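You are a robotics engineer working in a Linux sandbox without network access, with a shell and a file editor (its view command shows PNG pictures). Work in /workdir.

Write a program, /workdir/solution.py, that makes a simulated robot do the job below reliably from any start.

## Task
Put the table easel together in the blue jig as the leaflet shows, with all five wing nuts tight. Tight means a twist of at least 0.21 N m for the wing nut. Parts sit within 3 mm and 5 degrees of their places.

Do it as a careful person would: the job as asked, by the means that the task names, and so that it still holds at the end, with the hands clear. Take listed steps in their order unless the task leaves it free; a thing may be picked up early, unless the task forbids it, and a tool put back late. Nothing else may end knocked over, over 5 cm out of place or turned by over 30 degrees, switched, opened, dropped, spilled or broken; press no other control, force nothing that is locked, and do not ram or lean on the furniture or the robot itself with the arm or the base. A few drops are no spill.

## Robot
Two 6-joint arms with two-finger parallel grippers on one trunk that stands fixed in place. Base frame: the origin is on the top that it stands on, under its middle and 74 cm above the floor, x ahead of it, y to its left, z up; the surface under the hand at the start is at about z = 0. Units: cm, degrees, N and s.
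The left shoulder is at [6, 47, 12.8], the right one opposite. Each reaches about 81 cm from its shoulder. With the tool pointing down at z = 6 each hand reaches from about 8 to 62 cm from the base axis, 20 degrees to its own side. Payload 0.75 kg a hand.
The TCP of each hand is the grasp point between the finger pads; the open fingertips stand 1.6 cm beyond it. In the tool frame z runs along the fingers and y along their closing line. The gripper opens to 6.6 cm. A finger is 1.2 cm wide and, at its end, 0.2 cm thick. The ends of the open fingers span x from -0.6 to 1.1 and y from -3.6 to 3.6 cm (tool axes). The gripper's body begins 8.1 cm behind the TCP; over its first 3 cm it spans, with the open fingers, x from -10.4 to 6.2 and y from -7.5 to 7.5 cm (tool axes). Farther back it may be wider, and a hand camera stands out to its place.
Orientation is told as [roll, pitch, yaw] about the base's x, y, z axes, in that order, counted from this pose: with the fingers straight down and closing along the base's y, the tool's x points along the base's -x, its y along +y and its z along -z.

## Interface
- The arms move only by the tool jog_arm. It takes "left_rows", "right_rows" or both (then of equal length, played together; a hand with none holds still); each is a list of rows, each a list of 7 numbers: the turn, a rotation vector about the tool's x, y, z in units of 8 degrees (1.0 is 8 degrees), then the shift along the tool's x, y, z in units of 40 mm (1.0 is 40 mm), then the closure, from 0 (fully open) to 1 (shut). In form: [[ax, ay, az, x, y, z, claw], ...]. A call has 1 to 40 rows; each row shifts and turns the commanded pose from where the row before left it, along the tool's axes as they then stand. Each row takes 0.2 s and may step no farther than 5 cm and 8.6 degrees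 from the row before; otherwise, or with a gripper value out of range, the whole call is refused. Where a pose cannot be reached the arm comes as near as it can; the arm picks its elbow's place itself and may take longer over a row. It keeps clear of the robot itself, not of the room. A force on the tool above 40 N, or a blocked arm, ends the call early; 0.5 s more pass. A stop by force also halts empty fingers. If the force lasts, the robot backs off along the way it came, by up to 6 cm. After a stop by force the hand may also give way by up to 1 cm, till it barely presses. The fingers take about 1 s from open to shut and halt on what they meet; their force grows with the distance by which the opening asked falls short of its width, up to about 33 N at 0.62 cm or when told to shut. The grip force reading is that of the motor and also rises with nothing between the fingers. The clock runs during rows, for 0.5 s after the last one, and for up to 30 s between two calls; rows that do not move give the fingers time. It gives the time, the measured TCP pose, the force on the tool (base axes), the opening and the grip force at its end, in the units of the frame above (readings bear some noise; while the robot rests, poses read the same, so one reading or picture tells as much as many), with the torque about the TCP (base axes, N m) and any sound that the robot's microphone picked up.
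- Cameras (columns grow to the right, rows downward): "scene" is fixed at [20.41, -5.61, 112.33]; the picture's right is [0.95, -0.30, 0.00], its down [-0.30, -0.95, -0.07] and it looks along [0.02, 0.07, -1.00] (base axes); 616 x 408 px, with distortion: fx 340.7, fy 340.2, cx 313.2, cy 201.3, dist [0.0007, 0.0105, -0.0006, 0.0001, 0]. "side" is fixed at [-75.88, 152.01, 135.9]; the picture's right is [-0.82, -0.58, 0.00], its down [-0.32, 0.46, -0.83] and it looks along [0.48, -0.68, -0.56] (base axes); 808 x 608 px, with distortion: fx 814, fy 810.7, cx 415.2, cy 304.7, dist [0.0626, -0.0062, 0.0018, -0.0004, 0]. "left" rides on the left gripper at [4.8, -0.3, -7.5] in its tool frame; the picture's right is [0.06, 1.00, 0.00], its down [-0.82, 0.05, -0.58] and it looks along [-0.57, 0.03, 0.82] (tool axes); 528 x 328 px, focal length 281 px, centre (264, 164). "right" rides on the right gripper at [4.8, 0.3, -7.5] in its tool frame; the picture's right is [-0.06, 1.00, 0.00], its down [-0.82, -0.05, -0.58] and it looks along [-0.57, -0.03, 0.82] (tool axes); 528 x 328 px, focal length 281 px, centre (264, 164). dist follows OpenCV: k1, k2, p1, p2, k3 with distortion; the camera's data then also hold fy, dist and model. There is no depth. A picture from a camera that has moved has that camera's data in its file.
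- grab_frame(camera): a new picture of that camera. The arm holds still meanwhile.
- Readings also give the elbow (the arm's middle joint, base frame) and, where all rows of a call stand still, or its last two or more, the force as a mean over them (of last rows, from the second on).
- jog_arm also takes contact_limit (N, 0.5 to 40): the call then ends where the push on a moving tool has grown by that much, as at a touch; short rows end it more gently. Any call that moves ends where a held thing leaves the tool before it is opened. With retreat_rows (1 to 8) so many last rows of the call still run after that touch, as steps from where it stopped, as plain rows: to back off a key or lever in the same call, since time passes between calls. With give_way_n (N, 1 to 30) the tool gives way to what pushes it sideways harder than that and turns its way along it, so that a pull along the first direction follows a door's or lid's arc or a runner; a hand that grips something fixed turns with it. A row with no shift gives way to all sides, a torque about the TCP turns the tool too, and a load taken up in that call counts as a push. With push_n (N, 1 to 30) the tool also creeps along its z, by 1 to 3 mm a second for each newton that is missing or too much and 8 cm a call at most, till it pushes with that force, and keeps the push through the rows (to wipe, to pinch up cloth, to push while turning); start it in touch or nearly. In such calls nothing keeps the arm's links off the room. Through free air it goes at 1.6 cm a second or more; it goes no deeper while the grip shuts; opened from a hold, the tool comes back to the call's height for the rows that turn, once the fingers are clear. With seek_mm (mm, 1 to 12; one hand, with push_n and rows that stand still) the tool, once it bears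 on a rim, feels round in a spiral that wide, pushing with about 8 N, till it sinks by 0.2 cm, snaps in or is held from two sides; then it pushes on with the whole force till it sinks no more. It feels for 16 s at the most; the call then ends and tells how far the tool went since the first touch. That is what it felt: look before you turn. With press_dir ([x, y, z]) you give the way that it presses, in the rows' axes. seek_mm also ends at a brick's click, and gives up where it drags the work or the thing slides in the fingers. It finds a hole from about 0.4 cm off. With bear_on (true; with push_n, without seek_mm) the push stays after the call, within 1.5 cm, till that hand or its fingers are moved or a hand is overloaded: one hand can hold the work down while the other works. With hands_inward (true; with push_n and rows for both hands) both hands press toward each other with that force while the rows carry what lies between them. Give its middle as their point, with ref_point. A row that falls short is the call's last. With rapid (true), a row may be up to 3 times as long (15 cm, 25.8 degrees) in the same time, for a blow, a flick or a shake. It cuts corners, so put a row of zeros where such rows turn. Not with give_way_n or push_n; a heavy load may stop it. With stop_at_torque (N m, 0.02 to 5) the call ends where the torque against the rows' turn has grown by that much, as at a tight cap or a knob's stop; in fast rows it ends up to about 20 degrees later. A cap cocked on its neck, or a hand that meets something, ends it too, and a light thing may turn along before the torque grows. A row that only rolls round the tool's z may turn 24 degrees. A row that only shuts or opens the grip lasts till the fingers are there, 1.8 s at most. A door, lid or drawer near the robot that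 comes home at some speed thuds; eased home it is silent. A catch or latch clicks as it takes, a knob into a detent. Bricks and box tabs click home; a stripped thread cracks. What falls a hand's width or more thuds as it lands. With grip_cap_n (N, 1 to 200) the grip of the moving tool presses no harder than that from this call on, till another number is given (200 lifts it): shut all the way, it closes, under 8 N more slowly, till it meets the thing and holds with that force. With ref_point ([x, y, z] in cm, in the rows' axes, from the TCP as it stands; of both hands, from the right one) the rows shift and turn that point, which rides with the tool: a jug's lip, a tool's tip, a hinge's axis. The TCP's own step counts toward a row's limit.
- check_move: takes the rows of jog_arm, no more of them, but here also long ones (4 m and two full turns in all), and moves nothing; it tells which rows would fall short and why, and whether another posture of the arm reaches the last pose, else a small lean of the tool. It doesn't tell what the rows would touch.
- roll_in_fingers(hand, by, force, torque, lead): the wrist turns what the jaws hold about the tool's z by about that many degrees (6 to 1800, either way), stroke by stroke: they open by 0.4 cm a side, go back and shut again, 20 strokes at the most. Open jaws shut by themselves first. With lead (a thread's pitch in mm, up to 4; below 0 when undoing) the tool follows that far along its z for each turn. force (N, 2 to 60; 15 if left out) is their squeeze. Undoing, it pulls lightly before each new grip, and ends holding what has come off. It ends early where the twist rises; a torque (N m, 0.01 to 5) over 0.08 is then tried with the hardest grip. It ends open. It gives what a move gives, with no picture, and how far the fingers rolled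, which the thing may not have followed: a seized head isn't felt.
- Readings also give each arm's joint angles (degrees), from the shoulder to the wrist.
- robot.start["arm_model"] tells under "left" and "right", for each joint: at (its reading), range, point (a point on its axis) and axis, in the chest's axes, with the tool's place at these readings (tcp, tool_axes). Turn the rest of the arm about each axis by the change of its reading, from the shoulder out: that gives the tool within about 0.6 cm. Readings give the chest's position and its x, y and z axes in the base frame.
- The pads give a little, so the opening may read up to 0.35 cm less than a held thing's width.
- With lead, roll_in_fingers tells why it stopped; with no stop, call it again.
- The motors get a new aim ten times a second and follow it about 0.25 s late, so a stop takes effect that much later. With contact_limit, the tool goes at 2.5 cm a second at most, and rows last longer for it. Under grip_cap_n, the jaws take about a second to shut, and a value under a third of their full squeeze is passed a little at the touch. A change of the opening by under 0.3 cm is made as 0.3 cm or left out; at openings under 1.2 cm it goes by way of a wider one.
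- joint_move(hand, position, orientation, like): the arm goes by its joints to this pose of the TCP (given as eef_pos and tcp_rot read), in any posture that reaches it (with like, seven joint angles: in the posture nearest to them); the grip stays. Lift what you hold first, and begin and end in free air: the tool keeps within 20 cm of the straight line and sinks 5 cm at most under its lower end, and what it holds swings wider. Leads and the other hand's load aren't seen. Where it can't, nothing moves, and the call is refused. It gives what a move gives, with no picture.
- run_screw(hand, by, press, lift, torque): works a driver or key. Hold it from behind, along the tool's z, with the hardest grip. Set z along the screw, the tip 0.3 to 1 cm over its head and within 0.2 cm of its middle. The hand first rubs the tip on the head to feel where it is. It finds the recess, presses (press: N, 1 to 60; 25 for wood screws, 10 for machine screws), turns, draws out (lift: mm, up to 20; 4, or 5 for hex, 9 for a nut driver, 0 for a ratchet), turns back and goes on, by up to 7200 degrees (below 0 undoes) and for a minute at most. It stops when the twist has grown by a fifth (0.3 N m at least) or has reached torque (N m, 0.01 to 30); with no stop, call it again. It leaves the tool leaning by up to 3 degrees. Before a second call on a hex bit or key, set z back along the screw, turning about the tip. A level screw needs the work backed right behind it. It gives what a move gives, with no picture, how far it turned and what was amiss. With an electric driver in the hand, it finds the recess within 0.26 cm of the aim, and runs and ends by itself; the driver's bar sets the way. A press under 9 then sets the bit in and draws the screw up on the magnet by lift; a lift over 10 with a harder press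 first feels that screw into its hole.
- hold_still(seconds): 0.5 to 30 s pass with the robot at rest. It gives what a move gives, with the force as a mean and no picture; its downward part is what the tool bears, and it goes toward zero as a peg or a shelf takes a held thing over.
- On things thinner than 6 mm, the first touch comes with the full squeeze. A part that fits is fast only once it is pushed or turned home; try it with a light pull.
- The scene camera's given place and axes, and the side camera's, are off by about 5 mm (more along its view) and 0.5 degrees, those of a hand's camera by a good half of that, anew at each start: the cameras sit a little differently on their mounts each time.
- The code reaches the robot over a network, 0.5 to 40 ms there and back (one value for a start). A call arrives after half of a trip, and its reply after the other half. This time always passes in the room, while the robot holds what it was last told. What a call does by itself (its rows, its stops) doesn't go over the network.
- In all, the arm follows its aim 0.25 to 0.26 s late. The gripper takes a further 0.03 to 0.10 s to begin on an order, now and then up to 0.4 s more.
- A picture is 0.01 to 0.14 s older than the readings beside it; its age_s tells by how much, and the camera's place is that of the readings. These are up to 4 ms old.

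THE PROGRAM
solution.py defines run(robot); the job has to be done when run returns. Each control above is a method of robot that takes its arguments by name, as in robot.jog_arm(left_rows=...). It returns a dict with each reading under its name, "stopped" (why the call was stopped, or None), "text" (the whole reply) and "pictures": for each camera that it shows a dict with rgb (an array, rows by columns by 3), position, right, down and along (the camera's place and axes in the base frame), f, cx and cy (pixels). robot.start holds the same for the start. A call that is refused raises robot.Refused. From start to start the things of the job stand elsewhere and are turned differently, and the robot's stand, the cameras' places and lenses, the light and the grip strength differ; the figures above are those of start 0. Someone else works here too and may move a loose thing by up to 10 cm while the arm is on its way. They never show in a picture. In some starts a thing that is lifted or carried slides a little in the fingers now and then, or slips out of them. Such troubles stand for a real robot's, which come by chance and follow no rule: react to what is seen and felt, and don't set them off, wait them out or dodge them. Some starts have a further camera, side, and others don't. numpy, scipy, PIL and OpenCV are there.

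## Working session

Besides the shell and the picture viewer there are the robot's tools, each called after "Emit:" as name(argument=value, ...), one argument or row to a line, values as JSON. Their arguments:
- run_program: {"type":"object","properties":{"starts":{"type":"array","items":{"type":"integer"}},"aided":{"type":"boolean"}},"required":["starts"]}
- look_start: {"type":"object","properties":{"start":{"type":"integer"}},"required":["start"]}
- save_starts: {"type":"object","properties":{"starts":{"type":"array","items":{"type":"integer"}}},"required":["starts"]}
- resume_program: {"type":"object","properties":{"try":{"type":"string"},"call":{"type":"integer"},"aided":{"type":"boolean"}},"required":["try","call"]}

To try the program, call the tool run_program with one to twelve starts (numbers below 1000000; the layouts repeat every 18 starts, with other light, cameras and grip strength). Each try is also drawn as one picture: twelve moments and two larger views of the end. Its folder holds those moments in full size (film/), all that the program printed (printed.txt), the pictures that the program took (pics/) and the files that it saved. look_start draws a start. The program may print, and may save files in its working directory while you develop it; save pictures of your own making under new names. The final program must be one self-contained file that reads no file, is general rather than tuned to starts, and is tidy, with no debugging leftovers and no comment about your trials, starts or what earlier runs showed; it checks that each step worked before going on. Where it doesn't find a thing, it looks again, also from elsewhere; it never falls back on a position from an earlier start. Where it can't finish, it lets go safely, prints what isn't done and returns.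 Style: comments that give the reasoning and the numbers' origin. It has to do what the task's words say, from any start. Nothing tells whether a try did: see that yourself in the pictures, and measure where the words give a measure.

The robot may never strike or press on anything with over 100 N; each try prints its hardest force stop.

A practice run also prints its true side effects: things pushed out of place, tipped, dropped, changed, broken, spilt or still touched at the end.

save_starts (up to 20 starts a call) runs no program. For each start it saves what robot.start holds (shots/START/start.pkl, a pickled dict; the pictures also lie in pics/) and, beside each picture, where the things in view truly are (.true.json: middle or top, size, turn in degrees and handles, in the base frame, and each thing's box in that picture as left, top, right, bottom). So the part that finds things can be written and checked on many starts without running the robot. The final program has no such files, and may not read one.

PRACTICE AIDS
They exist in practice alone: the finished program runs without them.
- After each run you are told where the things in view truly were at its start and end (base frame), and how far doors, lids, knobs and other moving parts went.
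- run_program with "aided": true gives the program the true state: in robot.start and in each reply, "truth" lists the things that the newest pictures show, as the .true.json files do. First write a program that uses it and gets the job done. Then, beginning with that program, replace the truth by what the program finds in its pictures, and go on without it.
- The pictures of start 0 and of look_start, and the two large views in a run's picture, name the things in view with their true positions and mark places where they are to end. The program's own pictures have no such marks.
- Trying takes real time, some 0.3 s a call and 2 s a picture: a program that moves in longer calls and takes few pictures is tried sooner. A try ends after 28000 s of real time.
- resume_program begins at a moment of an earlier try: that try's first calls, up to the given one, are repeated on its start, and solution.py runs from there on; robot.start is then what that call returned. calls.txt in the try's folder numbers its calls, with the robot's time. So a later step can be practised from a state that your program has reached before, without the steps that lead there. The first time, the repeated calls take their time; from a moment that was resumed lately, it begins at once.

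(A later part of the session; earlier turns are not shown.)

```bash
cd /workdir; sed -n 1,48p src/40_arm.py; sed -n 555,570p solution.py; sed -n 1385,1420p solution.py; ls dev | head -80; ls -d tries/* 2>/dev/null | tail -15; ls | head -80
```

```text
# ------------------------------------------------------------------ arms

# What must stay clear, in the tool frame: the gripper's body as the task gives
# it, with 1 cm more for the camera block on its -x side, and the wrist behind it.
BODY = np.vstack([np.vstack([corners, Solid(corners, BLACK, 2.5).edges[:, :3]])
                  for corners in (box((-11.4, 6.2), (-3, 3), (-8.1, -13)), box((-4, 4), (-7.5, 7.5), (-8.1, -13)),
                                  box((-4.5, 4.5), (-4.5, 4.5), (-13, -24)))])


def hand_points(opening):
    return np.vstack([BODY, both_fingers(BLADE + MID_BLADE, opening)])


class Trouble(Exception):
    """A step did not work; whoever catches this looks again or gives up."""


class Unreachable(Trouble):
    """The arm has no posture for what was asked."""


class Room:
    """The free space. The bench's corner and the leaflet lie at fixed distances from where the jig was set out."""

    def __init__(self, things):
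        self.jig = np.array([25.0, 0])     # the tightest case, until the jig has been seen
        self.things, self.charted, self.chart = things, None, None

    @property
    def relief(self):
        state = [thing.T.tobytes() for thing in self.things()]
        if state != self.charted:
            self.charted, self.chart = state, Relief(self.things())
        return self.chart

    def open_at(self, points):
        """Which points are clear of the walls, the slanting leaflet, the arms' feet and the camera's pole."""
        x, y, z = np.moveaxis(points, -1, 0)
        jig_x, jig_y = self.jig
        behind = np.where(abs(y - jig_y) < 32, jig_x + 18.5 + 0.5 * z, jig_x + 39)
        off_robot = (np.hypot(x, y) > 6.5 - 2.3 * ramp(z, 7, 10)) & (np.hypot(x - 6, abs(y) - 47) > 7.5)
        return (y > jig_y - 55.5) & (x < behind) & off_robot

    def on_table(self, points):
        """Which points lie over open table; the floor beyond its edges is as warm in colour as wood."""
        return self.open_at(points) & (points[..., 0] > 3) & (points[..., 1] < self.jig[1] + 60)


# ------------------------------------------------------------------ finding things

class Plan:
    """A top view of part of the table: a grid whose rows go along x and whose columns go along y."""

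    def __init__(self, low, high, cell, room=None):
        self.low, self.high, self.cell = low, high, cell
        self.grid = np.stack(np.meshgrid(*(np.arange(a, b, cell, float) for a, b in zip(low, high)), indexing="ij"), -1)
        self.table = room.on_table(self.at(0)) if room else True

    def covers(self, point):
        return bool((point[:2] > self.low).all() and (point[:2] < self.high).all())

    def at(self, z):
        return np.dstack([self.grid, np.broadcast_to(z, self.grid.shape[:2])])
        plan = Plan(thing.middle[:2] - 7, thing.middle[:2] + 7, 0.25, self.room)
        self.loose = [other for other in self.loose if other.kind != "lump" or norm(other.middle - thing.middle) > 5]
        nut = find_nut(thing.middle, views, self.world())
        self.loose += filter(None, [nut])
        self.add_lumps(plan, views)
        return nut

    def locate_washer(self):
        """Look on its stand or where it last was, then ever farther from there."""
        for washer in [thing for thing in self.loose if thing.kind == "washer"]:
            self.forget(washer)
        board = next((thing for thing in self.boards if thing.kind == "rail board"), self.jig)
        first = self.last_seen.get("washer", app(board.T, STAND))
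        grid = first * (1, 1, 0) + np.array(box(np.arange(-4, 5) * 11, np.arange(-7, 8) * 11, (0,)))
        for point in sorted(grid[self.room.on_table(grid)], key=lambda point: norm(point - first))[:30]:
            point[2] = self.room.relief.under(point, 0.6)
            views = self.close_views(point, 20, None, 40, 0, 100)
            found = [find_washer(view, point, 7, self.world()) for view in views]
            if found and min(score for score, _ in found) > 0.5 and norm(found[0][1].middle - found[1][1].middle) < 0.8:
                washer = Thing("washer", level(*(found[0][1].T + found[1][1].T)[:3, 3] / 2, heading(board.T[:3, 0])))
                self.loose.append(washer)
                off = (washer.middle - app(board.T, STAND)) * (1, 1, 0)
                if norm(off) < 1.5 and "washer" not in self.last_seen:
                    # Untouched, it marks its stand's place better than the board's far edges do.
                    board.T, washer.T[2, 3] = moved(board.T, off), STAND[2]
                return washer
        raise Trouble("the washer is nowhere to be seen")

    def locate(self, kind, avoid):
        """A loose part of this kind, the nearest to the jig first but last those at places to avoid."""
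        if kind == "washer":
            return self.locate_washer()

        def remoteness(thing):
            # A lump on the jig is most often a rim of what is built there.
            doubtful = thing.kind == "lump" and thing.T[2, 3] > PLATE - 0.1
G.pkl
G2.pkl
ab.py
aim193.pkl
arm0.py
base0.py
build.py
cal.pkl
cal.py
cams4.pkl
cams5.pkl
collect.py
core.py
crop.py
d.py
dry.py
e1.py
e10.py
e2.py
e3.py
e4.py
e5.py
e6.py
e7.py
e8.py
e9.py
fake.py
fin.py
fing.pkl
fit.py
geo.py
geofit.py
id.py
id2.py
id3.py
jh.py
kin.py
lg.py
lg2.py
lg3.py
lg4.py
lg5.py
lg6.py
lg7.py
lint.py
logw.py
mont.py
off.py
par.py
ph.py
plot.py
pv.py
rl.py
sc.py
src_v1
stops.py
sv.py
t1.py
t10.py
t11.py
t12.py
t13.py
t14.py
t15.py
t2.py
t20.py
t21.py
t22.py
t23.py
t24.py
t25.py
t26.py
t27.py
t3.py
t30.py
t31.py
t32.py
t3b.py
t4.py
t40.py
dev
final_038.py
final_047.py
final_048.py
final_050.py
pics
runs
shots
solution.py
src
src_027
src_029
src_035
src_036
src_037b
src_038
src_047
src_048
src_050
start0
v
```

```bash
cd /workdir; sed -n 1420,1800p solution.py
```

```text
            doubtful = thing.kind == "lump" and thing.T[2, 3] > PLATE - 0.1
            shunned = sum(norm((thing.middle - place)[:2]) < 2.5 for place in avoid)
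            return norm(thing.middle - self.jig.middle) + 150 * doubtful + 100 * shunned

        front = app(self.jig.T, (-14, 0, 0))
        for search in (None, lambda: self.side_view(self.right), lambda: self.round_view(self.jig.middle),
                       lambda: self.round_view(front), lambda: self.side_view(self.left)):
            if search:
                self.review(*search())
            for _ in range(5):
                parts = [thing for thing in self.loose if thing.kind == kind or (thing.kind, kind) == ("lump", "nut")]
                part = min(parts, key=remoteness, default=None)
                if part is None or (search is None and part.kind == "lump" and part.T[2, 3] > PLATE - 0.1):
                    break
                part = self.examine(part) if kind == "nut" else part
                if part:
                    return part
        raise Trouble(f"no {kind} is to be seen")

    def refit(self, view, part):
        """Correct a loose part's place by a picture from just above it. Gives whether it is there."""
        world, before = self.world(part), part.middle
        if part.kind == "washer":
            score, seen = find_washer(view, part.T[:3, 3], 0.6, world)
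            part.T = moved(part.T, (seen.middle - before) * (1, 1, 0))
            return score > 0.4
        if part.kind == "nut":
            # Its wings are so thin that their edges are told apart only once the silhouette is in place.
            window = Window(view, before, world)
            area, shift = window.match(part.shape, part.T[:3, :3])
            part.T = moved(part.T, view.point(view.pixel(before + shift @ window.axes), before[2]) - before)
            fit = Fit([(view, part)], world, (0.1, 0.1, 0.01, 0.1, 0.1, 4), (5, 4, 3, 2, 2))
            return area > 1 and fit.score > 0.3
        fit = Fit([(view, part)], world, (0.5, 0.5, 0.08, 0.4, 0.4, 2), (20, 14, 10, 6, 4, 3, 2, 2))
        return fit.score > 0.45

# ------------------------------------------------------------------ ways to hold things

WIDTH = {"ledge": 2.0, "head rail": 2.2, "leg": 2.0, "mast": 2.2, "prop": 1.8, "washer": 2 * WASHER_RADIUS, "nut": 2 * NUT_BODY}
CARRY = 8.8      # a carried part's underside stays this high: above the tallest stud with its nut
AROUND = np.arange(12) * 30 * DEG

# Pairs of points between which a small part can be pinched, with their costs. A nut goes best by its body or its wing
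# tips, else by one wing, or from a wing's top to the body's foot; a finger between both wings would get wedged there.
NUT_PINCHES = [(0, (0, -NUT_BODY, 0.4), (0, NUT_BODY, 0.4)), (0, (-WING_TIP[0], 0, WING_TIP[1]), (WING_TIP[0], 0, WING_TIP[1]))]
NUT_PINCHES += [(cost, np.multiply(a, (s, 1, 1)), np.multiply(b, (s, 1, 1))) for s in (1, -1) for cost, a, b in (
    (2, (1.15, -0.12, 1.3), (1.15, 0.12, 1.3)), (2, (1.48, 0, 1.75), (-NUT_BODY, 0, 0)), (4, (1.2, 0, 1.75), (0.3, 0, 0)))]
WASHER_PINCHES = [(0, point, point * (-1, -1, 1)) for point in np.array(disc(0, 0.1, WASHER_RADIUS, 8)[:4])]


@dataclass(eq=False)
class Hold:
    """One way to hold a part. G is the tool's pose in the part's frame; the lower the cost, the safer the hold."""
    G: np.ndarray
    width: float
    cost: float
    firm: bool = True            # whether the pads square the part up, so that its pose in the hand is known
    arm: Arm = None
    opening: float = OPEN        # of the fingers on their way down
    goal: np.ndarray = None      # the part's pose at the end of the move
    measured: bool = False       # whether a picture has shown the part in the fingers
    bore: float = 1.0            # how bright a nut's bore was in the last such picture

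    def plus(self, cost, **changes):
        return replace(self, cost=self.cost + cost, **changes)


def cheapest(holds):
    return min(holds, key=lambda hold: hold.cost, default=None)


def pinch(point, yaw, lean):
    """The tool pose with the pads over a point and their lowest corners at its height, the camera looking toward yaw.

    A negative lean (degrees, about the closing line) lowers the camera's side of the hand."""
    R = hanging(yaw) @ turn(Y * lean * DEG)
    T = pose(point - R @ (TIP_X - 0.48 * np.clip(lean / 40, -1, 1), 0, TIP), R)
    return raised(T, point[2] - app(T, FINGERTIP)[:, 2].min())


def holds_across(kind, places, yaws, leans):
    """Holds across a rail or slat; the first place and an upright hand are best."""
    height = 1.9 if kind == "ledge" else 0.25      # clear of the jig's guides, or of what a slat lies on
    return [Hold(pinch(np.array([x, 0, height]), yaw, lean), WIDTH[kind], 0.1 * abs(x - places[0]) + (lean / 40) ** 2)
            for x in places for yaw in yaws for lean in leans]


def holds_by_peg(part, leans, cost=0):
    """Holds of a rail by its middle peg, with the fingers closing along the rail and 2 mm clear of its wood."""
    foot = Z * (part.shape.solids[0].corners[:, 2].max() + 0.22)
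    return [Hold(pinch(foot, yaw, lean), 0.5, cost + (lean / 60) ** 2, False) for yaw in (np.pi / 2, -np.pi / 2) for lean in leans]


def seating_holds(kind):
    """The holds in which a part can be put into its seat while the camera sees both."""
    if kind in RAILS:
        # The first place puts a peg almost under the camera, where it shows the rail's place lengthwise best.
        places = np.array([1.5, 0, -1.5] if kind == "ledge" else [-2.5, -1, 1])
        leans = 0, -10, 10, -20, 20, -30
        return holds_across(kind, places, (0,), leans) + holds_across(kind, -places, (np.pi,), leans)
    if kind in LONG_PARTS:
        places = (-10, -12, -8, -14) if kind == "prop" else (LEG_HOLE if kind == "leg" else MAST_HOLE) + np.array([2.5, 1.5, 4])
        return holds_across(kind, places, (0,), (0, -10, 10, -20))
    if kind == "washer":
        # On its stand the fingers can go down past it on both sides; elsewhere they go down to the ground.
        return [Hold(pinch(Z * height, yaw, lean), WIDTH[kind], cost + (lean / 20) ** 2) for lean in (0, -8, 8, -15, 15)
                for height, yaws, cost in ((-0.3, (0, np.pi), 0), (0.08, AROUND, 1.5)) for yaw in yaws]
    # A nut is held by its body, with the wrist's axis through its wings, so that rolling the wrist turns it.
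    holds = []
    for yaw in (0, np.pi):
        for lean in (0, -4, 4, -7, 7, -10, 10, -13, 13):
            T = pinch(np.zeros(3), yaw, lean)
            T = moved(T, -app(T, (0.1, 0, TIP - 1)) * (1, 1, 0))
            holds.append(Hold(T, WIDTH[kind], (lean / 8) ** 2 + 3 * (abs(lean) > 10)))
    return holds


def shifting_holds(part, ground):
    """Any holds that will do for laying a part somewhere else as it is."""
    if part.kind in LONG_PARTS and tilt(part.T) < 45:
        wood, places = part.shape.solids[0].corners[:, 0], part.shape.middle[0] + np.array([0, -3, 3, -6, 6, -9, 9, -11, 11])
        holds = holds_across(part.kind, places[(wood.min() < places) & (places < wood.max())], (0, np.pi), (0, -15, 15, -30))
        # A rail with no room for a finger on one side can still be taken by its peg.
        return holds + (holds_by_peg(part, (0, -15, 15, -30, 30), 6) if part.kind in RAILS else [])
    if part.kind in LONG_PARTS:
        # A rail on its side is taken by its top and bottom faces, beside its middle peg.
        body = part.shape.solids[0]
        flat = pose(body.middle, turn(X * -90 * DEG * np.sign(part.T[2, 1])))
        return [Hold(flat @ pinch(np.array([x, 0, z]), yaw, lean), 2 * body.middle[2], 0.1 * abs(x) + z + 1 + (lean / 40) ** 2)
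                for x in (-2.2, 2.2, -4, 4) for z in (-0.7, -0.3, 0.1, 0.4) for yaw in (0, np.pi) for lean in (0, -15, 15)]
    holds, rises = [], (0, 0.3, 0.6, BOARD)      # beside a board, one finger may have to stay above it
    for cost, *ends in NUT_PINCHES if part.kind == "nut" else WASHER_PINCHES:
        a, b = app(part.T, ends)
        width = norm((b - a)[:2])
        # The pads are 1 cm wide, so they may be turned or shifted until each end lies 0.3 cm off their middle.
        liberties = (0, 0), (-1, 0), (1, 0), (0, -1), (0, 1)
        for half, (skew, off), rise, lean in product((-1, 1), liberties, rises, (0, -15, 15, 22, -30, 30)):
            if abs(b[2] - a[2]) < 0.45 * width and (rise == 0 or ground + rise < min(a[2], b[2]) + 0.1):
                yaw = heading(b - a) + half * np.pi / 2 + skew * min(0.6 / width, 25 * DEG)
                T = pinch(np.r_[(a + b)[:2] / 2, ground + rise] + turn(Z * yaw) @ X * 0.3 * off, yaw, lean)
                holds.append(Hold(inv(part.T) @ T, width, cost + abs(skew) + 1.5 * abs(off) + 2 * rise + (lean / 30) ** 2, False))
    # The last resort, close to an arm's foot or a wall, is to catch any end of it; that at least turns it.
    for yaw, off in product(np.arange(36) * 10 * DEG, np.arange(-3, 4) * 0.4):
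        along, line = turn(Z * yaw)[:, :2].T
        spread = (part.corners - part.middle) @ line
        point = part.middle + line * (spread.max() + spread.min()) / 2 + along * off
        wedged = abs(line @ part.T[:3, 2]) > 0.8 and abs((point - part.middle) @ part.T[:3, 0]) < 0.7
        for rise, lean in product(rises[::3], (0, 12, 22, 32, -20, -40)):
            if not wedged and ground + rise < part.middle[2] + 0.3:
                T = pinch(np.r_[point[:2], ground + rise], yaw, lean)
                holds.append(Hold(inv(part.T) @ T, np.ptp(spread), 7 + 3 * abs(off) + 2 * rise, False))
    return holds


def righting_holds(part, ground, leans=(0, 15, 25, 30, 35, -15, -30, -40, -46, -52)):
    """Holds along the x axis of a part that lies on its side, about which the hand can then swing it upright.

    The gripper's body lets the hand lean by 35 degrees to one side and by 55 to the other."""
    if part.kind != "nut":
        return holds_by_peg(part, (30, 40, 45, -40, -48, -55))
    point, yaw = np.r_[app(part.T, Z * WING_TIP[1])[:2], ground], heading(np.cross(part.T[:3, 0], Z))
    return [Hold(inv(part.T) @ pinch(point, yaw + swing, lean), 2 * WING_TIP[0], (lean / 40) ** 2, False)
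            for swing in (0, np.pi) for lean in leans]


# ------------------------------------------------------------------ moving things

class Hands(Bench):
    def __init__(self, robot):
        super().__init__(robot)
        self.part = self.hold = None      # what is being worked on, and how it is held
        self.taken_at = None              # the tool's pose when it last closed on a part
        self.mishaps = []                 # such poses that did not work out
        self.wanted = None                # the kind of part whose turn it is

    # -------------------------------------------------------------- planning

    def with_arms(self, holds):
        return [replace(hold, arm=arm) for hold in holds for arm in self.arms]

    def strain(self, hold, places, lift=3):
        """How awkward the hold is with the part at each of a stack of places, and up to lift above them."""
        poses = places @ hold.G
        strain = hold.arm.strain(poses, hold.width + 1.2)
        k = np.flatnonzero(strain < np.inf)
        strain[k[hold.arm.strain(raised(poses[k], lift), hold.width + 1.2, 2) == np.inf]] = np.inf
        return strain

    def takes(self, part, holds):
        """The best of the holds for taking the part where it lies, each with an opening that its neighbours allow."""
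        found, relief = [], Relief(self.world(part))
        for hold in sorted(holds, key=lambda hold: hold.cost):
            T = part.T @ hold.G
            if found and hold.cost > found[0].cost + 3:
                break
            too_far = norm(T[:2, 3] - SHOULDER[hold.arm.side][:2]) > 75
            if too_far or relief.headroom(app(T, both_fingers(LOWER_BLADE, hold.width))) < -0.12:
                continue
            for play, margin, cost in ((1.8, 0.4, 0), (1.2, 0.4, 0.3), (1.2, 0.2, 0.8), (0.8, 0.2, 1.3), (0.8, 0, 2.5)):
                if relief.headroom(app(T, both_fingers(LOWER_BLADE, hold.width + play)), margin) > -0.12:
                    cost += self.strain(hold, part.T[None])[0]
                    cost += sum(norm(gap(T, other) * (1, 1, 1, 8, 8, 8)) < 1.5 for other in self.mishaps)
                    found += [hold.plus(cost, opening=hold.width + play)] * int(cost < np.inf)
                    break
        return sorted(found, key=lambda hold: hold.cost)[:12]

    def delivers(self, holds, goals, costs, lift=3):
        """Those of the holds that can bring the part to one of the goals, each with its best goal."""
        totals = [costs + self.strain(hold, goals, lift) for hold in holds]
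        return [hold.plus(total.min(), goal=goals[total.argmin()]) for hold, total in zip(holds, totals) if total.min() < np.inf]

    def berths(self, part, relief):
        """Level poses (cost, pose) of a long part's middle where it is borne on both sides and has nothing in its way."""
        low, high = part.shape.corners.min(0) - part.shape.middle, part.shape.corners.max(0) - part.shape.middle
        own = np.array(box(np.arange(low[0] - 1.5, high[0] + 1.5, 0.4), np.linspace(low[1] - 1.5, high[1] + 1.5, 9), (0,)))
        spread = np.minimum(0.25 * (high - low), 3)[:2]
        places = [(-19, 0), (-21, 0)] + [(x, s * y) for x in (0, 6, -6) for y in (25, 30, 35, 40) for s in (1, -1)]
        # On the jig itself any part but the next would be built over.
        for x, y in [(0, 0)] * (part.kind == self.wanted) + places:
            for yaw in (90, -90) if y == 0 else (0, 90, 180, -90):
                T = self.jig.T @ level(x, y, 0, yaw * DEG)
                heights = relief.under(app(T, own))
                bearing = own[heights > heights.max() - 0.15, :2]
                if (bearing.min(0) < -spread).all() and (bearing.max(0) > spread).all() and self.room.on_table(app(T, own)).all():
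                    yield norm(T[:3, 3] - part.middle) / 40, raised(T, heights.max())

    def clearings(self, part, relief, arms):
        """Level poses (cost, pose) for a small part on flat ground in reach of all the arms.

        The best have room for it to tumble and for a leaning hand, and lie at an easy reach."""
        points = Plan((8, -50), (55, 50), 2).at(0).reshape(-1, 3)
        points[:, 2] = relief.under(points)
        reach = np.max([norm(points[:, :2] - SHOULDER[arm.side][:2]) for arm in arms], 0)
        drops, bumps = ([abs(relief.under(points, s * r) - points[:, 2]) > 0.1 for r in radii]
                        for s, radii in ((-1, (1.8, 3)), (1, (2.4, 4, 6))))
        walled = 1 - self.room.open_at(points[:, None] + np.array(disc(0, 6, 13))).mean(1)
        way = norm(points - part.middle)
        cost = drops[1] + 1.0 * bumps[1] + 0.5 * bumps[2] + 4 * walled + ((reach - 34) / 20) ** 2 + way / 40
        overshadowed = relief.under(points, 4) > points[:, 2] + 2.6
        cost[drops[0] | bumps[0] | overshadowed | ~self.room.on_table(points + 3 * X) | (way < 3)] = np.inf
        return [(cost[k], level(*points[k], yaw)) for k in np.argsort(cost)[:50] for yaw in AROUND if cost[k] < np.inf]

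    def best_shift(self, part, holds, stances, onward=()):
        """The cheapest hold, with its goal, for laying a part down elsewhere in one of the stances (cost, turn).

        If there are onward holds, the part must then lie so that one of those can take it."""
        relief, found = Relief(self.world(part)), []
        stances = [(cost, pose(-R @ part.shape.middle * (1, 1, 0) - Z * (part.shape.corners @ R.T)[:, 2].min(), R))
                   for cost, R in stances]
        for arm in self.arms:
            own = self.takes(part, [replace(hold, arm=arm) for hold in holds])
            if not own:
                continue
            heir = min(onward, key=lambda hold: (hold.cost, hold.arm is not arm)).arm if onward else arm
            spots = list(self.berths(part, relief) if part.kind in LONG_PARTS else self.clearings(part, relief, [arm, heir]))
            if spots:
                costs, goals = map(np.array, zip(*((a + b, spot @ stance) for a, spot in spots for b, stance in stances)))
                if onward:
                    costs += np.min([hold.cost + self.strain(hold, goals) for hold in onward], 0)
                found += self.delivers(own, goals, costs)
        return cheapest(found)

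    def plan_shift(self, part, onward, enough):
        """How to bring a part nearer to being taken to its seat: stand it up, hand it over or lay it in the open.

        It is stood up at once if that costs less than enough."""
        ground = min(part.corners[:, 2].min(), Relief(self.world(part)).under(part.middle, 0.4))
        if tilt(part.T) < 25:
            holds = shifting_holds(part, ground) + (seating_holds(part.kind) if part.kind == "nut" else [])
            return self.best_shift(part, holds, [(0, np.eye(3))], onward) or self.best_shift(part, holds, [(0, np.eye(3))])
        # Let go at up to 50 degrees, a nut rights itself; the ledge at up to 28.
        rests = (0, 15, 25, 32, 39) if part.kind == "nut" else (0, 10, 18)
        stances = [((rest / 25) ** 2, turn(X * rest * DEG * np.sign(part.T[2, 1]))) for rest in rests]
        hold = self.best_shift(part, righting_holds(part, ground), stances) if abs(part.T[2, 0]) < 0.25 else None
        if hold and hold.cost < enough:
            return hold
        # Laid in the open first, it is easier to stand up.
        holds = shifting_holds(part, ground)
        if tilt(part.T) > 160:      # a nut that stands on its wings is let go aslant, so that it topples
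            return self.best_shift(part, holds, [(0, turn(X * s * 155 * DEG)) for s in (1, -1)])
        as_it_is = [(0, turn(Z * -heading(part.T[:3, 0])) @ part.T[:3, :3] if part.kind == "nut" else
                     turn(X * 90 * DEG * np.sign(part.T[2, 1])))]
        easy = self.with_arms([replace(hold, cost=0) for hold in righting_holds(part, ground, (30, -46))])
        rough = self.best_shift(part, holds, as_it_is, easy) or self.best_shift(part, holds, as_it_is)
        return hold if hold and not (rough and rough.cost + 3 < hold.cost) else rough

    def best_push(self, thing, strokes):
        """How shut fingers best make one of the strokes (cost, start, way) at a thing: the arguments for push(), or None."""
        relief, best = Relief(self.world(thing)), (np.inf, None)
        leans = [(0, Z * 0)] + [(lean / 30, turn(Z * yaw) @ X * lean * DEG) for lean in (14, 28) for yaw in AROUND]
        costs, axes = map(np.array, zip(*((cost, hanging(yaw, lean)) for cost, lean in leans for yaw in AROUND)))
        tips = app(pose(np.zeros((len(axes), 3)), axes), both_fingers(FINGERTIP, 0))
        for cost, start, way in strokes:
            poses = pose(start - np.c_[tips.mean(1)[:, :2], tips[..., 2].min(1)], axes)
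            blades = app(poses, both_fingers(LOWER_BLADE, 0))
            free = (self.room.relief.headroom(blades, 0.2) > 0) & (relief.headroom(blades + way, 0.2) > 0)
            for arm in self.arms if free.any() else ():
                total = cost + costs[free] + sum(arm.strain(pose(shift) @ poses[free], 0) for shift in (Z * 0, Z * 3, way))
                if total.min() < best[0]:
                    best = total.min(), (thing, arm, poses[free][total.argmin()], way)
        return best[1]

    def plan_room(self, part):
        """How to push a board back by 1.6 cm from a small part that lies at its edge; near the edge's middle, lest it turn."""
        for board in self.boards:
            own, half = app(inv(board.T), part.middle), board.shape.corners.max(0)
            axis = np.argmax((abs(own) - half)[:2])
            out = np.eye(3)[axis] * np.sign(own[axis])
            if 0 < abs(own[axis]) - half[axis] < 2.2:
                start, way = out * (half[axis] + 1.4) + 0.3 * Z, board.T[:3, :3] @ out * -2.3
                return self.best_push(board, [(abs(aside) / 2, app(board.T, start + np.cross(Z, out) * aside), way)
                                              for aside in range(-5, 6)])
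        return None

    def plan_push(self, part):
        """How to push a small part toward open ground."""
        relief, strokes = Relief(self.world(part)), []
        ground = min(part.corners[:, 2].min(), relief.under(part.middle, 0.4))
        for way in np.array(disc(0, 0, 5, 24)):
            track = part.middle + np.outer(np.linspace(0.3, 1, 6), way)
            if (relief.under(track, 0.6) < part.middle[2]).all() and self.room.on_table(track).all():
                crowded = ((relief.under(track[-1] + disc(0, 0, 3)) > ground + 0.3).mean()
                           + 3 * (~self.room.open_at(track[-1] + disc(0, 0, 10))).mean())
                strokes += [(10 * crowded + back + 2 * (rise + abs(aside)),
                             np.r_[(part.middle - unit(way) * back + np.cross(Z, unit(way)) * aside)[:2], ground + rise], way)
                            for back, aside, rise in product((1.3, 1.8, 2.3), (0, -0.5, 0.5), (0.1, 0.5))]
        return self.best_push(part, strokes)

    def plan_slide(self, part):
        """How to push a long part lengthwise out of a gap that leaves no room for a finger beside it."""
        # A lump at its end is more often a glint than a nut, and a nut would only be pushed along.
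        self.loose = [thing for thing in self.loose if thing.kind != "lump" or norm(thing.middle - part.corners).min() > 4]
        relief, strokes = Relief(self.world(part)), []
        ground, half = part.corners[:, 2].min(), np.ptp(part.shape.corners[:, 0]) / 2
        for ahead in np.outer((1, -1), unit(part.T[:3, 0] * (1, 1, 0))):
            track = part.middle + np.outer(np.linspace(half, half + 5, 11), ahead)
            if (relief.under(track, 0.6) < ground + 0.2).all() and self.room.on_table(track).all():
                # There is more room toward the robot than toward the leaflet.
                cost = 10 * (relief.under(track[6] + disc(0, 0, 2.5)) > ground + 0.3).mean() + 5 * ahead[0]
                start = np.r_[(part.middle - ahead * (half + 2))[:2], ground + 0.2]
                strokes += [(cost + 2 * abs(aside), start + np.cross(Z, ahead) * aside, 6 * ahead) for aside in (0, -0.5, 0.5)]
        return self.best_push(part, strokes)

    # -------------------------------------------------------------- doing

    def push(self, thing, arm, T, way):
        self.use(arm).gape = 0
        arm.travel(raised(T, 4), CARRY + 3)
        short = arm.sink(T, 0.5, 0.12)
        if short > 0.55:
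            raise Trouble(f"the fingers do not get down behind the {thing.kind}")
        arm.follow([arm.nudged(way * share + Z * arm.pressed) for share in np.linspace(0.1, 1, 10)])
        arm.withdraw(3)
        thing.T = moved(thing.T, way * 0.7)      # the first part of the way is through the air

    def pick(self, part, hold):
        arm, small = self.use(hold.arm), part.kind not in LONG_PARTS
        self.taken_at = part.T @ hold.G
        arm.gape = hold.opening
        arm.travel(raised(self.taken_at, 4.5), CARRY + 3)
        if not self.refit(arm.see(), part):
            self.forget(part)
            raise Trouble(f"the {part.kind} is no longer where it was")
        T = part.T @ hold.G
        # Small parts lie so low that the fingers go down until they touch the ground.
        grounded = small and Relief(self.world(part)).headroom(app(T, both_fingers(FINGERTIP, hold.opening))) < 0.15
        short = arm.sink(raised(T, -0.35 * grounded), 0.5 + 0.2 * grounded, 0.12 if small else 0.2) - 0.35 * grounded
        if short > 0.55:
            raise Trouble(f"the fingers met something {short:.1f} cm too high beside the {part.kind}")
        arm.grip(0, arm.pressed)
        # The pads give by up to 0.35 cm.
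        if not (hold.width - 0.45 < arm.opening < hold.width + 0.2 if hold.firm else arm.opening > 0.06):
            raise Trouble(f"the fingers did not close on the {part.kind}")
        # The pads turn the part square to themselves and take it to the middle; the rest stays as it was.
        slip = gap(inv(T) @ raised(arm.T, -short * grounded), np.eye(4))
        hold.G = hold.G @ moved(np.eye(4), slip * (1, 0, 1, 0, 1, 0))
        self.forget(part)
        self.hold, self.taken_at = hold, arm.T
        arm.withdraw(3)

    def carry(self, goal):
```

```bash
cd /workdir; sed -n 1255,1386p solution.py; sed -n 571,625p solution.py; sed -n 1,60p dev/fake.py
```

```text
        large for that means that the jig has slid, and its place is updated."""
        group, rated = [self.jig] + self.built, []
        near, far = ((0.15, 0.15, 0.1, 0.1, 0.1, 0.3), (8, 6, 4, 3, 2, 2)), ((1, 1, 0.1, 0.1, 0.1, 3), (24, 20, 14, 10, 6, 4, 3, 2))
        # A wider search finds false matches more easily, so it has to fit clearly better.
        for handicap, (doubt, radii) in ((0, near), (0.1, far), (0.25, far))[:2 + anywhere]:
            start = find_jig(view).T @ inv(self.jig.T) if handicap > 0.1 else np.eye(4)
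            seen = [Thing(thing.kind, start @ thing.T) for thing in group]
            fit = Fit([(view, thing) for thing in seen], seen + self.loose + self.boards + list(others), doubt, radii)
            rated.append((fit.score * min(1, fit.count / (20 + 300 * handicap)) - handicap, fit.count, seen[0].T))
            if rated[-1][0] > 0.55:
                break
        rating, count, T = max(rated, key=lambda entry: entry[0])
        if rating < 0.3:
            return None
        flat = level(*T[:2, 3], 0, heading(T[:3, 0]))
        if count > 100 and rating > 0.4 and norm(app(flat, self.jig.shape.corners) - self.jig.corners).max() > 0.5:
            slide = flat @ inv(self.jig.T)
            for thing in group:
                thing.T = slide @ thing.T
        return T @ inv(self.jig.T)

    def align(self, views, others=(), anywhere=False):
        """Correct the views' poses by the jig where they show it."""
        placed = []
        for view in views:
            step = self.sight_jig(view, others, anywhere)
            placed += [] if step is None else [(view, inv(step @ self.jig.T) @ view.T)]
        for view, T in placed:
            view.T, view.aligned = self.jig.T @ T, True

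    # -------------------------------------------------------------- from afar

    def overview(self, arm, points, yaws):
        """Far pictures of these points, and the plan of the table round them."""
        self.use(arm).gape = OPEN
        views = [arm.glance((*point, 2), 38, yaw, 12, row=60) for point, yaw in zip(points, yaws)]
        if arm.cast is None:
            # Most of what an overview shows is grey board and grey-green table.
            arm.cast = np.median([np.median(view.tones[view.open, 1]) for view in views])
            for view in views:
                view.cast = arm.cast
        return views, Plan(np.min(points, 0) - 23, np.max(points, 0) + 23, 0.25, self.room)

    def side_view(self, arm):
        s = np.sign(SHOULDER[arm.side][1])
        points = [self.room.jig + (1 + 6 * (-1) ** k, s * (24.5 + 7 * k)) for k in range(4)]
        return self.overview(arm, points, [-s * 90 * DEG] * 4)

    def round_view(self, point):
        arm = self.onlooker(point)
        views, plan = self.overview(arm, [point[:2]] * 3, arm.bearing(point) + np.array([-60, 0, 60]) * DEG + next(arm.whims))
        if norm(point - self.jig.middle) < 22:
            self.align(views, anywhere=True)
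        return views, plan

    def survey(self, arm, board, kinds):
        """Find a board and the parts that lie on an arm's side."""
        views, plan = self.side_view(arm)
        if all(thing.kind != board for thing in self.boards):
            self.boards += filter(None, [find_board(board, plan, views, self.world())])
        self.review(views, plan, kinds)

    def lacking(self, kinds):
        return [kind for kind in kinds if sum(thing.kind == kind for thing in self.built + self.loose) < LONG_PARTS[kind]]

    def review(self, views, plan, kinds=LONG_PARTS):
        """Bring the map up to date: drop what is no longer where it was, and take in what is new."""
        for part in [thing for thing in self.loose if plan.covers(thing.middle) and thing.kind != "washer"]:
            seen = Thing(part.kind, part.T)
            rating = rate_long(seen, views, self.world(part)) if part.kind in LONG_PARTS else 0
            if rating < 0.4 or norm(seen.corners - part.corners).max() > 1.2:
                self.forget(part)
        tried = []
        while self.lacking(kinds) and len(tried) < 8:
            places = [(share, place) for share, place in find_oblongs(self.lacking(kinds), plan, views, self.world())
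                      if share > 0.3 and all(norm(place[:2, 3] - other[:2, 3]) > 1.5 for other in tried)]
            if not places:
                break
            tried.append(places[0][1])
            self.identify(tried[-1], self.lacking(kinds))
        self.add_lumps(plan, views)

    def add_lumps(self, plan, views):
        """Warm patches that are neither a known thing nor a rim of one count as lumps."""
        known = [thing for thing in self.built + self.loose if thing.kind in ("nut", "lump")]
        lumps = [lump for lump in find_lumps(plan, views, self.world())
                 if all(norm(lump.middle[:2] - other.middle[:2]) > 2.1 for other in known)]
        self.loose += lumps

    # -------------------------------------------------------------- from near

    def close_views(self, point, distance, yaw, spread, pitch, row):
        """Two pictures of a point, from either side of yaw; none if the camera cannot get there."""
        arm = self.onlooker(point)
        yaw = arm.bearing(point) if yaw is None else min(
            yaw + np.arange(-2, 3) * np.pi, key=lambda either: abs(either - arm.bearing(point)))
        yaw += self.whim(arm) / 2
        try:
            views = [arm.glance(point, distance, yaw + s * spread * DEG, pitch, row=row, floor=10) for s in (-1, 1)]
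        except Unreachable:
            return []
        for board in self.boards:
            seen = Thing(board.kind, board.T)
            fit = Fit([(view, seen) for view in views], self.world(board), (0.4, 0.4, 0.01, 0.02, 0.02, 1), (10, 8, 6, 4, 3, 2))
            if fit.count > 30 and fit.score > 0.4:
                board.T = seen.T
        return views

    def identify(self, place, kinds):
        """Find out which long part lies on an oblong and which way round, with its length across the pictures."""
        views = self.close_views(place[:3, 3], 24, heading(place[:3, 1]), 25, 5, 90)
        rated = []
        # A shadow's edge may lead the fit astray, so it is also begun 1 cm to either side.
        for slack, aside in ((1, 0), (1, 1), (1, -1), (10, 0)):
            rated += [(rate_long(part, views, self.world(), slack) - slack / 100, part) for kind in kinds if views
                      for part in long_guesses(kind, place @ pose(Y * aside), self.room.relief)]
            rating, part = max(rated, key=lambda entry: entry[0], default=(0, None))
            if rating > 0.7:
                break
        # One that would lie inside a known part is that part, seen twice.
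        known = Relief([thing for thing in self.world() if thing.kind in LONG_PARTS])
        if rating > 0.55 and part.middle[2] > known.under(part.middle):
            self.loose.append(part)

    def examine(self, thing):
        """The wing nut that lies at or near a thing's place, which it replaces in the map; or None."""
        self.forget(thing)
        views = self.close_views(thing.middle, 17, None, 50, -8, 130)
        if not views:
            return None
        plan = Plan(thing.middle[:2] - 7, thing.middle[:2] + 7, 0.25, self.room)
        self.loose = [other for other in self.loose if other.kind != "lump" or norm(other.middle - thing.middle) > 5]

    def gather(self, view, layer, z):
        """A picture's layer laid out at height z (a number or a map); NaN where the picture does not show it."""
        pixels = view.pixel(self.at(z))
        values = view.look_up(layer, pixels)
        values[~(view.shows(pixels) & self.table)] = np.nan
        return values

    def blend(self, views, layers, z):
        """The mean of the views' layers at height z; NaN where none shows it."""
        maps = np.array([self.gather(view, layer, z) for view, layer in zip(views, layers)])
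        count = np.isfinite(maps).sum(0)
        return np.where(count > 0, np.nansum(maps, 0) / np.maximum(count, 1), np.nan)

    def oblongs(self, evidence, length, width, rim, yaws, count):
        """The best places (score, x, y, yaw) for an oblong that has evidence (0 to 1) inside and none in its rim."""
        signed = np.nan_to_num(2 * evidence - 1).astype(np.float32)
        reach = int((np.hypot(length, width) / 2 + 1.5 * rim) / self.cell)
        dx, dy = np.mgrid[-reach:reach + 1, -reach:reach + 1] * self.cell
        scores = []
        for yaw in yaws:
            along, across = abs(dx * np.cos(yaw) + dy * np.sin(yaw)), abs(dy * np.cos(yaw) - dx * np.sin(yaw))
            out = np.maximum(along - length / 2, across - width / 2)
            inner, outer = (out < 0) & (out > -rim), (out > 0) & (out < rim)
            kernel = (inner / inner.sum() - outer / outer.sum()) / 2
            scores.append(cv2.filter2D(signed, -1, kernel.astype(np.float32), borderType=cv2.BORDER_CONSTANT))
        best, which = np.max(scores, 0), np.argmax(scores, 0)
        places = []
        for _ in range(count):
            cell = np.unravel_index(best.argmax(), best.shape)
            yaw = yaws[which[cell]]
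            places.append((best[cell], *self.grid[cell], yaw))
            along, across = np.moveaxis(abs((self.grid - self.grid[cell]) @ turn(Z * yaw)[:2, :2]), -1, 0)
            best[(along < length / 2) & (across < width * 0.75)] = -1
        return places


def find_jig(view):
    """The jig, as the blue plate with the wooden riser, in a view that may still be some degrees off."""
    plan = Plan((0, -35), (62, 28), 0.4)
    blue = plan.gather(view, ramp(-view.tones[..., 1], -0.03, 0.08), PLATE)
    (_, x, y, yaw), = plan.oblongs(blue, 30, 27, 2.5, np.arange(-44, 45, 2) * DEG, 1)
    return Thing("jig", level(x, y, 0, yaw))


def unexplained(view, world):
    """The view's warmth, blanked (NaN) where known wood or brass accounts for it."""
    known = np.max([view.cover(thing, (WOOD, BRASS)) for thing in world], 0)
    return np.where(cv2.dilate(known, np.ones((5, 5))) > 0, np.nan, view.warmth()).astype(np.float32)


def find_board(kind, plan, views, world):
    """A grey board, as an oblong that is less green than the table; None if there is none."""
    greys = [ramp(np.percentile(view.tones[view.open, 2], 85) - view.tones[..., 2], 0.05, 0.1) for view in views]
    size = np.ptp(SHAPES[kind].corners, axis=0)
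"""smoke test of the motion code with an ideal robot"""
exec(open('/workdir/dev/dry.py').read().split("def one(n)")[0])
from scipy.spatial.transform import Rotation as Ro
def note(what,part=None,view=None,fit=None,**kw):
    if what in('TROUBLE','tight','route'): print('  ',what,kw)
def dump(*a): return ''
Logged.last={}
class Fake:
    class Refused(Exception): pass
    def __init__(s,b): s.b=b; s.T={a.side:a.read for a in b.arms}; s.op={a.side:6.6 for a in b.arms}; s.n=0; s.clock=0; s.calls=0
    def jog_arm(s,**kw):
        r=dict(stopped=None,text=''); M=0; s.calls+=1
        for side in s.T:
            for row in kw.get(side+'_rows',[]):
                v=np.array(row); assert norm(v[3:6])*4<=5 and (norm(v[:3])*8<=8.6 or (not v[[0,1,3,4,5]].any() and abs(v[2])*8<=24)) and 0<=v[6]<=1,row
                s.T[side]=s.T[side]@pose(v[3:6]*4,turn(v[:3]*8*DEG)); s.op[side]=OPEN*(1-v[6]); s.clock+=.2
                q=joints_of(side,s.T[side])
                if ((q<LOWEST)|(q>HIGHEST)).any(): print('range',q/DEG)
            if 'stop_at_torque' in kw: s.n+=.5
            y,p,ro=Ro.from_matrix(s.T[side][:3,:3]@DOWN.T).as_euler('ZYX',degrees=True)
            r.update({side+'_tcp_rot':[ro,p,y],side+'_eef_pos':s.T[side][:3,3],side+'_opening':max(s.op[side],s.w),side+'_force':[0,0,0],side+'_ft_torque':[0,0,.5*(s.n>12)]})
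        s.clock+=.5; return r
for n in map(int,sys.argv[1:]):
    b=make(n); F=Fake(b); F.w=0
    for a in b.arms: a.robot=F; a.see=lambda:None
    b.locate=lambda kind,avoid:min([t for t in b.loose if t.kind==kind],key=lambda t:norm(t.middle-b.jig.middle))
    b.refit=lambda v,p:True; b.feel_hold=lambda v:setattr(b.part,'T',b.hold.arm.T@inv(b.hold.G)); b.sight_jig=lambda *a,**k:np.eye(4); b.review=lambda *a:None; b.round_view=lambda p:()
    def examine(p):
        if tilt(p.T)>45: z=p.corners[:,2].min(); p.T=level(*p.T[:3,3],heading(p.T[:3,0]))@pose(R=turn(X*115*DEG*np.sign(p.T[2,1]))); p.T=raised(p.T,z-p.corners[:,2].min())
        return p
    b.examine=examine; b.measure=lambda arm,kind,seat,m=None:Thing(kind,b.jig.T@seat)
    pick=b.pick
    def pk(part,hold): F.w=hold.width-.1; F.n=0; pick(part,hold)
    b.pick=pk; old=b.stroke; c=[0]
    def stroke(*a,**k):
        c[0]+=1
        if c[0] in(4,64): raise Trouble('practice')
        return old(*a,**k)
    b.stroke=stroke; sd=b.set_down; d=[0]
    def set_down(*a):
        d[0]+=1; sd(*a)
        if d[0]==3: raise Trouble('practice 2')
    b.set_down=set_down
    b.done={st[0]:None for st in b.steps()[:4]}; b.work(); print(n,list(b.done),b.troubles,round(F.clock),F.calls)
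    b.stand_clear()
```

```bash
cd /workdir; ls runs | tail -13; d=$(ls -d runs/*050*312* | head -1); echo $d; tail -15 $d/printed.txt; ls $d/pics | tail -40; tail -30 $d/calls.txt | cut -c1-160
```

```text
049_start306
050_start307
050_start308
050_start309
050_start310
050_start311
050_start312
050_start313
050_start314
050_start315
050_start316
050_start317
050_start318
runs/050_start312
Trouble with the head rail's left nut: the fingers did not close on the nut.
Trouble with the head rail's left nut: no nut is to be seen.
Trouble with the head rail's left nut: no nut is to be seen.
Trouble with the head rail's left nut: no nut is to be seen.
Trouble with the head rail's left nut: no nut is to be seen.
Trouble with the head rail's left nut: no nut is to be seen.
Trouble with the head rail's left nut: no nut is to be seen.
Not done: the head rail's left nut.
808_right.json
808_right.png
843_right.json
843_right.png
845_right.json
845_right.png
847_right.json
847_right.png
866_right.json
866_right.png
877_right.json
877_right.png
892_right.json
892_right.png
895_right.json
895_right.png
899_right.json
899_right.png
906_right.json
906_right.png
917_right.json
917_right.png
927_right.json
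927_right.png
944_right.json
944_right.png
946_right.json
946_right.png
949_right.json
949_right.png
951_right.json
951_right.png
953_right.json
953_right.png
992_right.json
992_right.png
994_right.json
994_right.png
997_right.json
997_right.png
1543 2192.6 s jog_arm
1544 2192.6 s grab_frame
1545 2194.5 s jog_arm
1546 2194.5 s grab_frame
1547 2196.5 s jog_arm
1548 2196.5 s grab_frame
1549 2199.8 s jog_arm
1550 2199.8 s grab_frame
1551 2202.8 s jog_arm
1552 2202.8 s grab_frame
1553 2205.8 s jog_arm
1554 2205.8 s grab_frame
1555 2211.2 s jog_arm
1556 2211.2 s grab_frame
1557 2214.2 s jog_arm
1558 2214.2 s grab_frame
1559 2217.1 s jog_arm
1560 2217.1 s grab_frame
1561 2221.4 s jog_arm
1562 2224.7 s jog_arm
1563 2224.7 s grab_frame
1564 2226.6 s jog_arm
1565 2226.6 s grab_frame
1566 2228.8 s jog_arm
1567 2228.8 s grab_frame
1568 2230.7 s jog_arm
1569 2230.7 s grab_frame
1570 2231.5 s jog_arm
1571 2233.2 s jog_arm
1572 2236.5 s jog_arm
```

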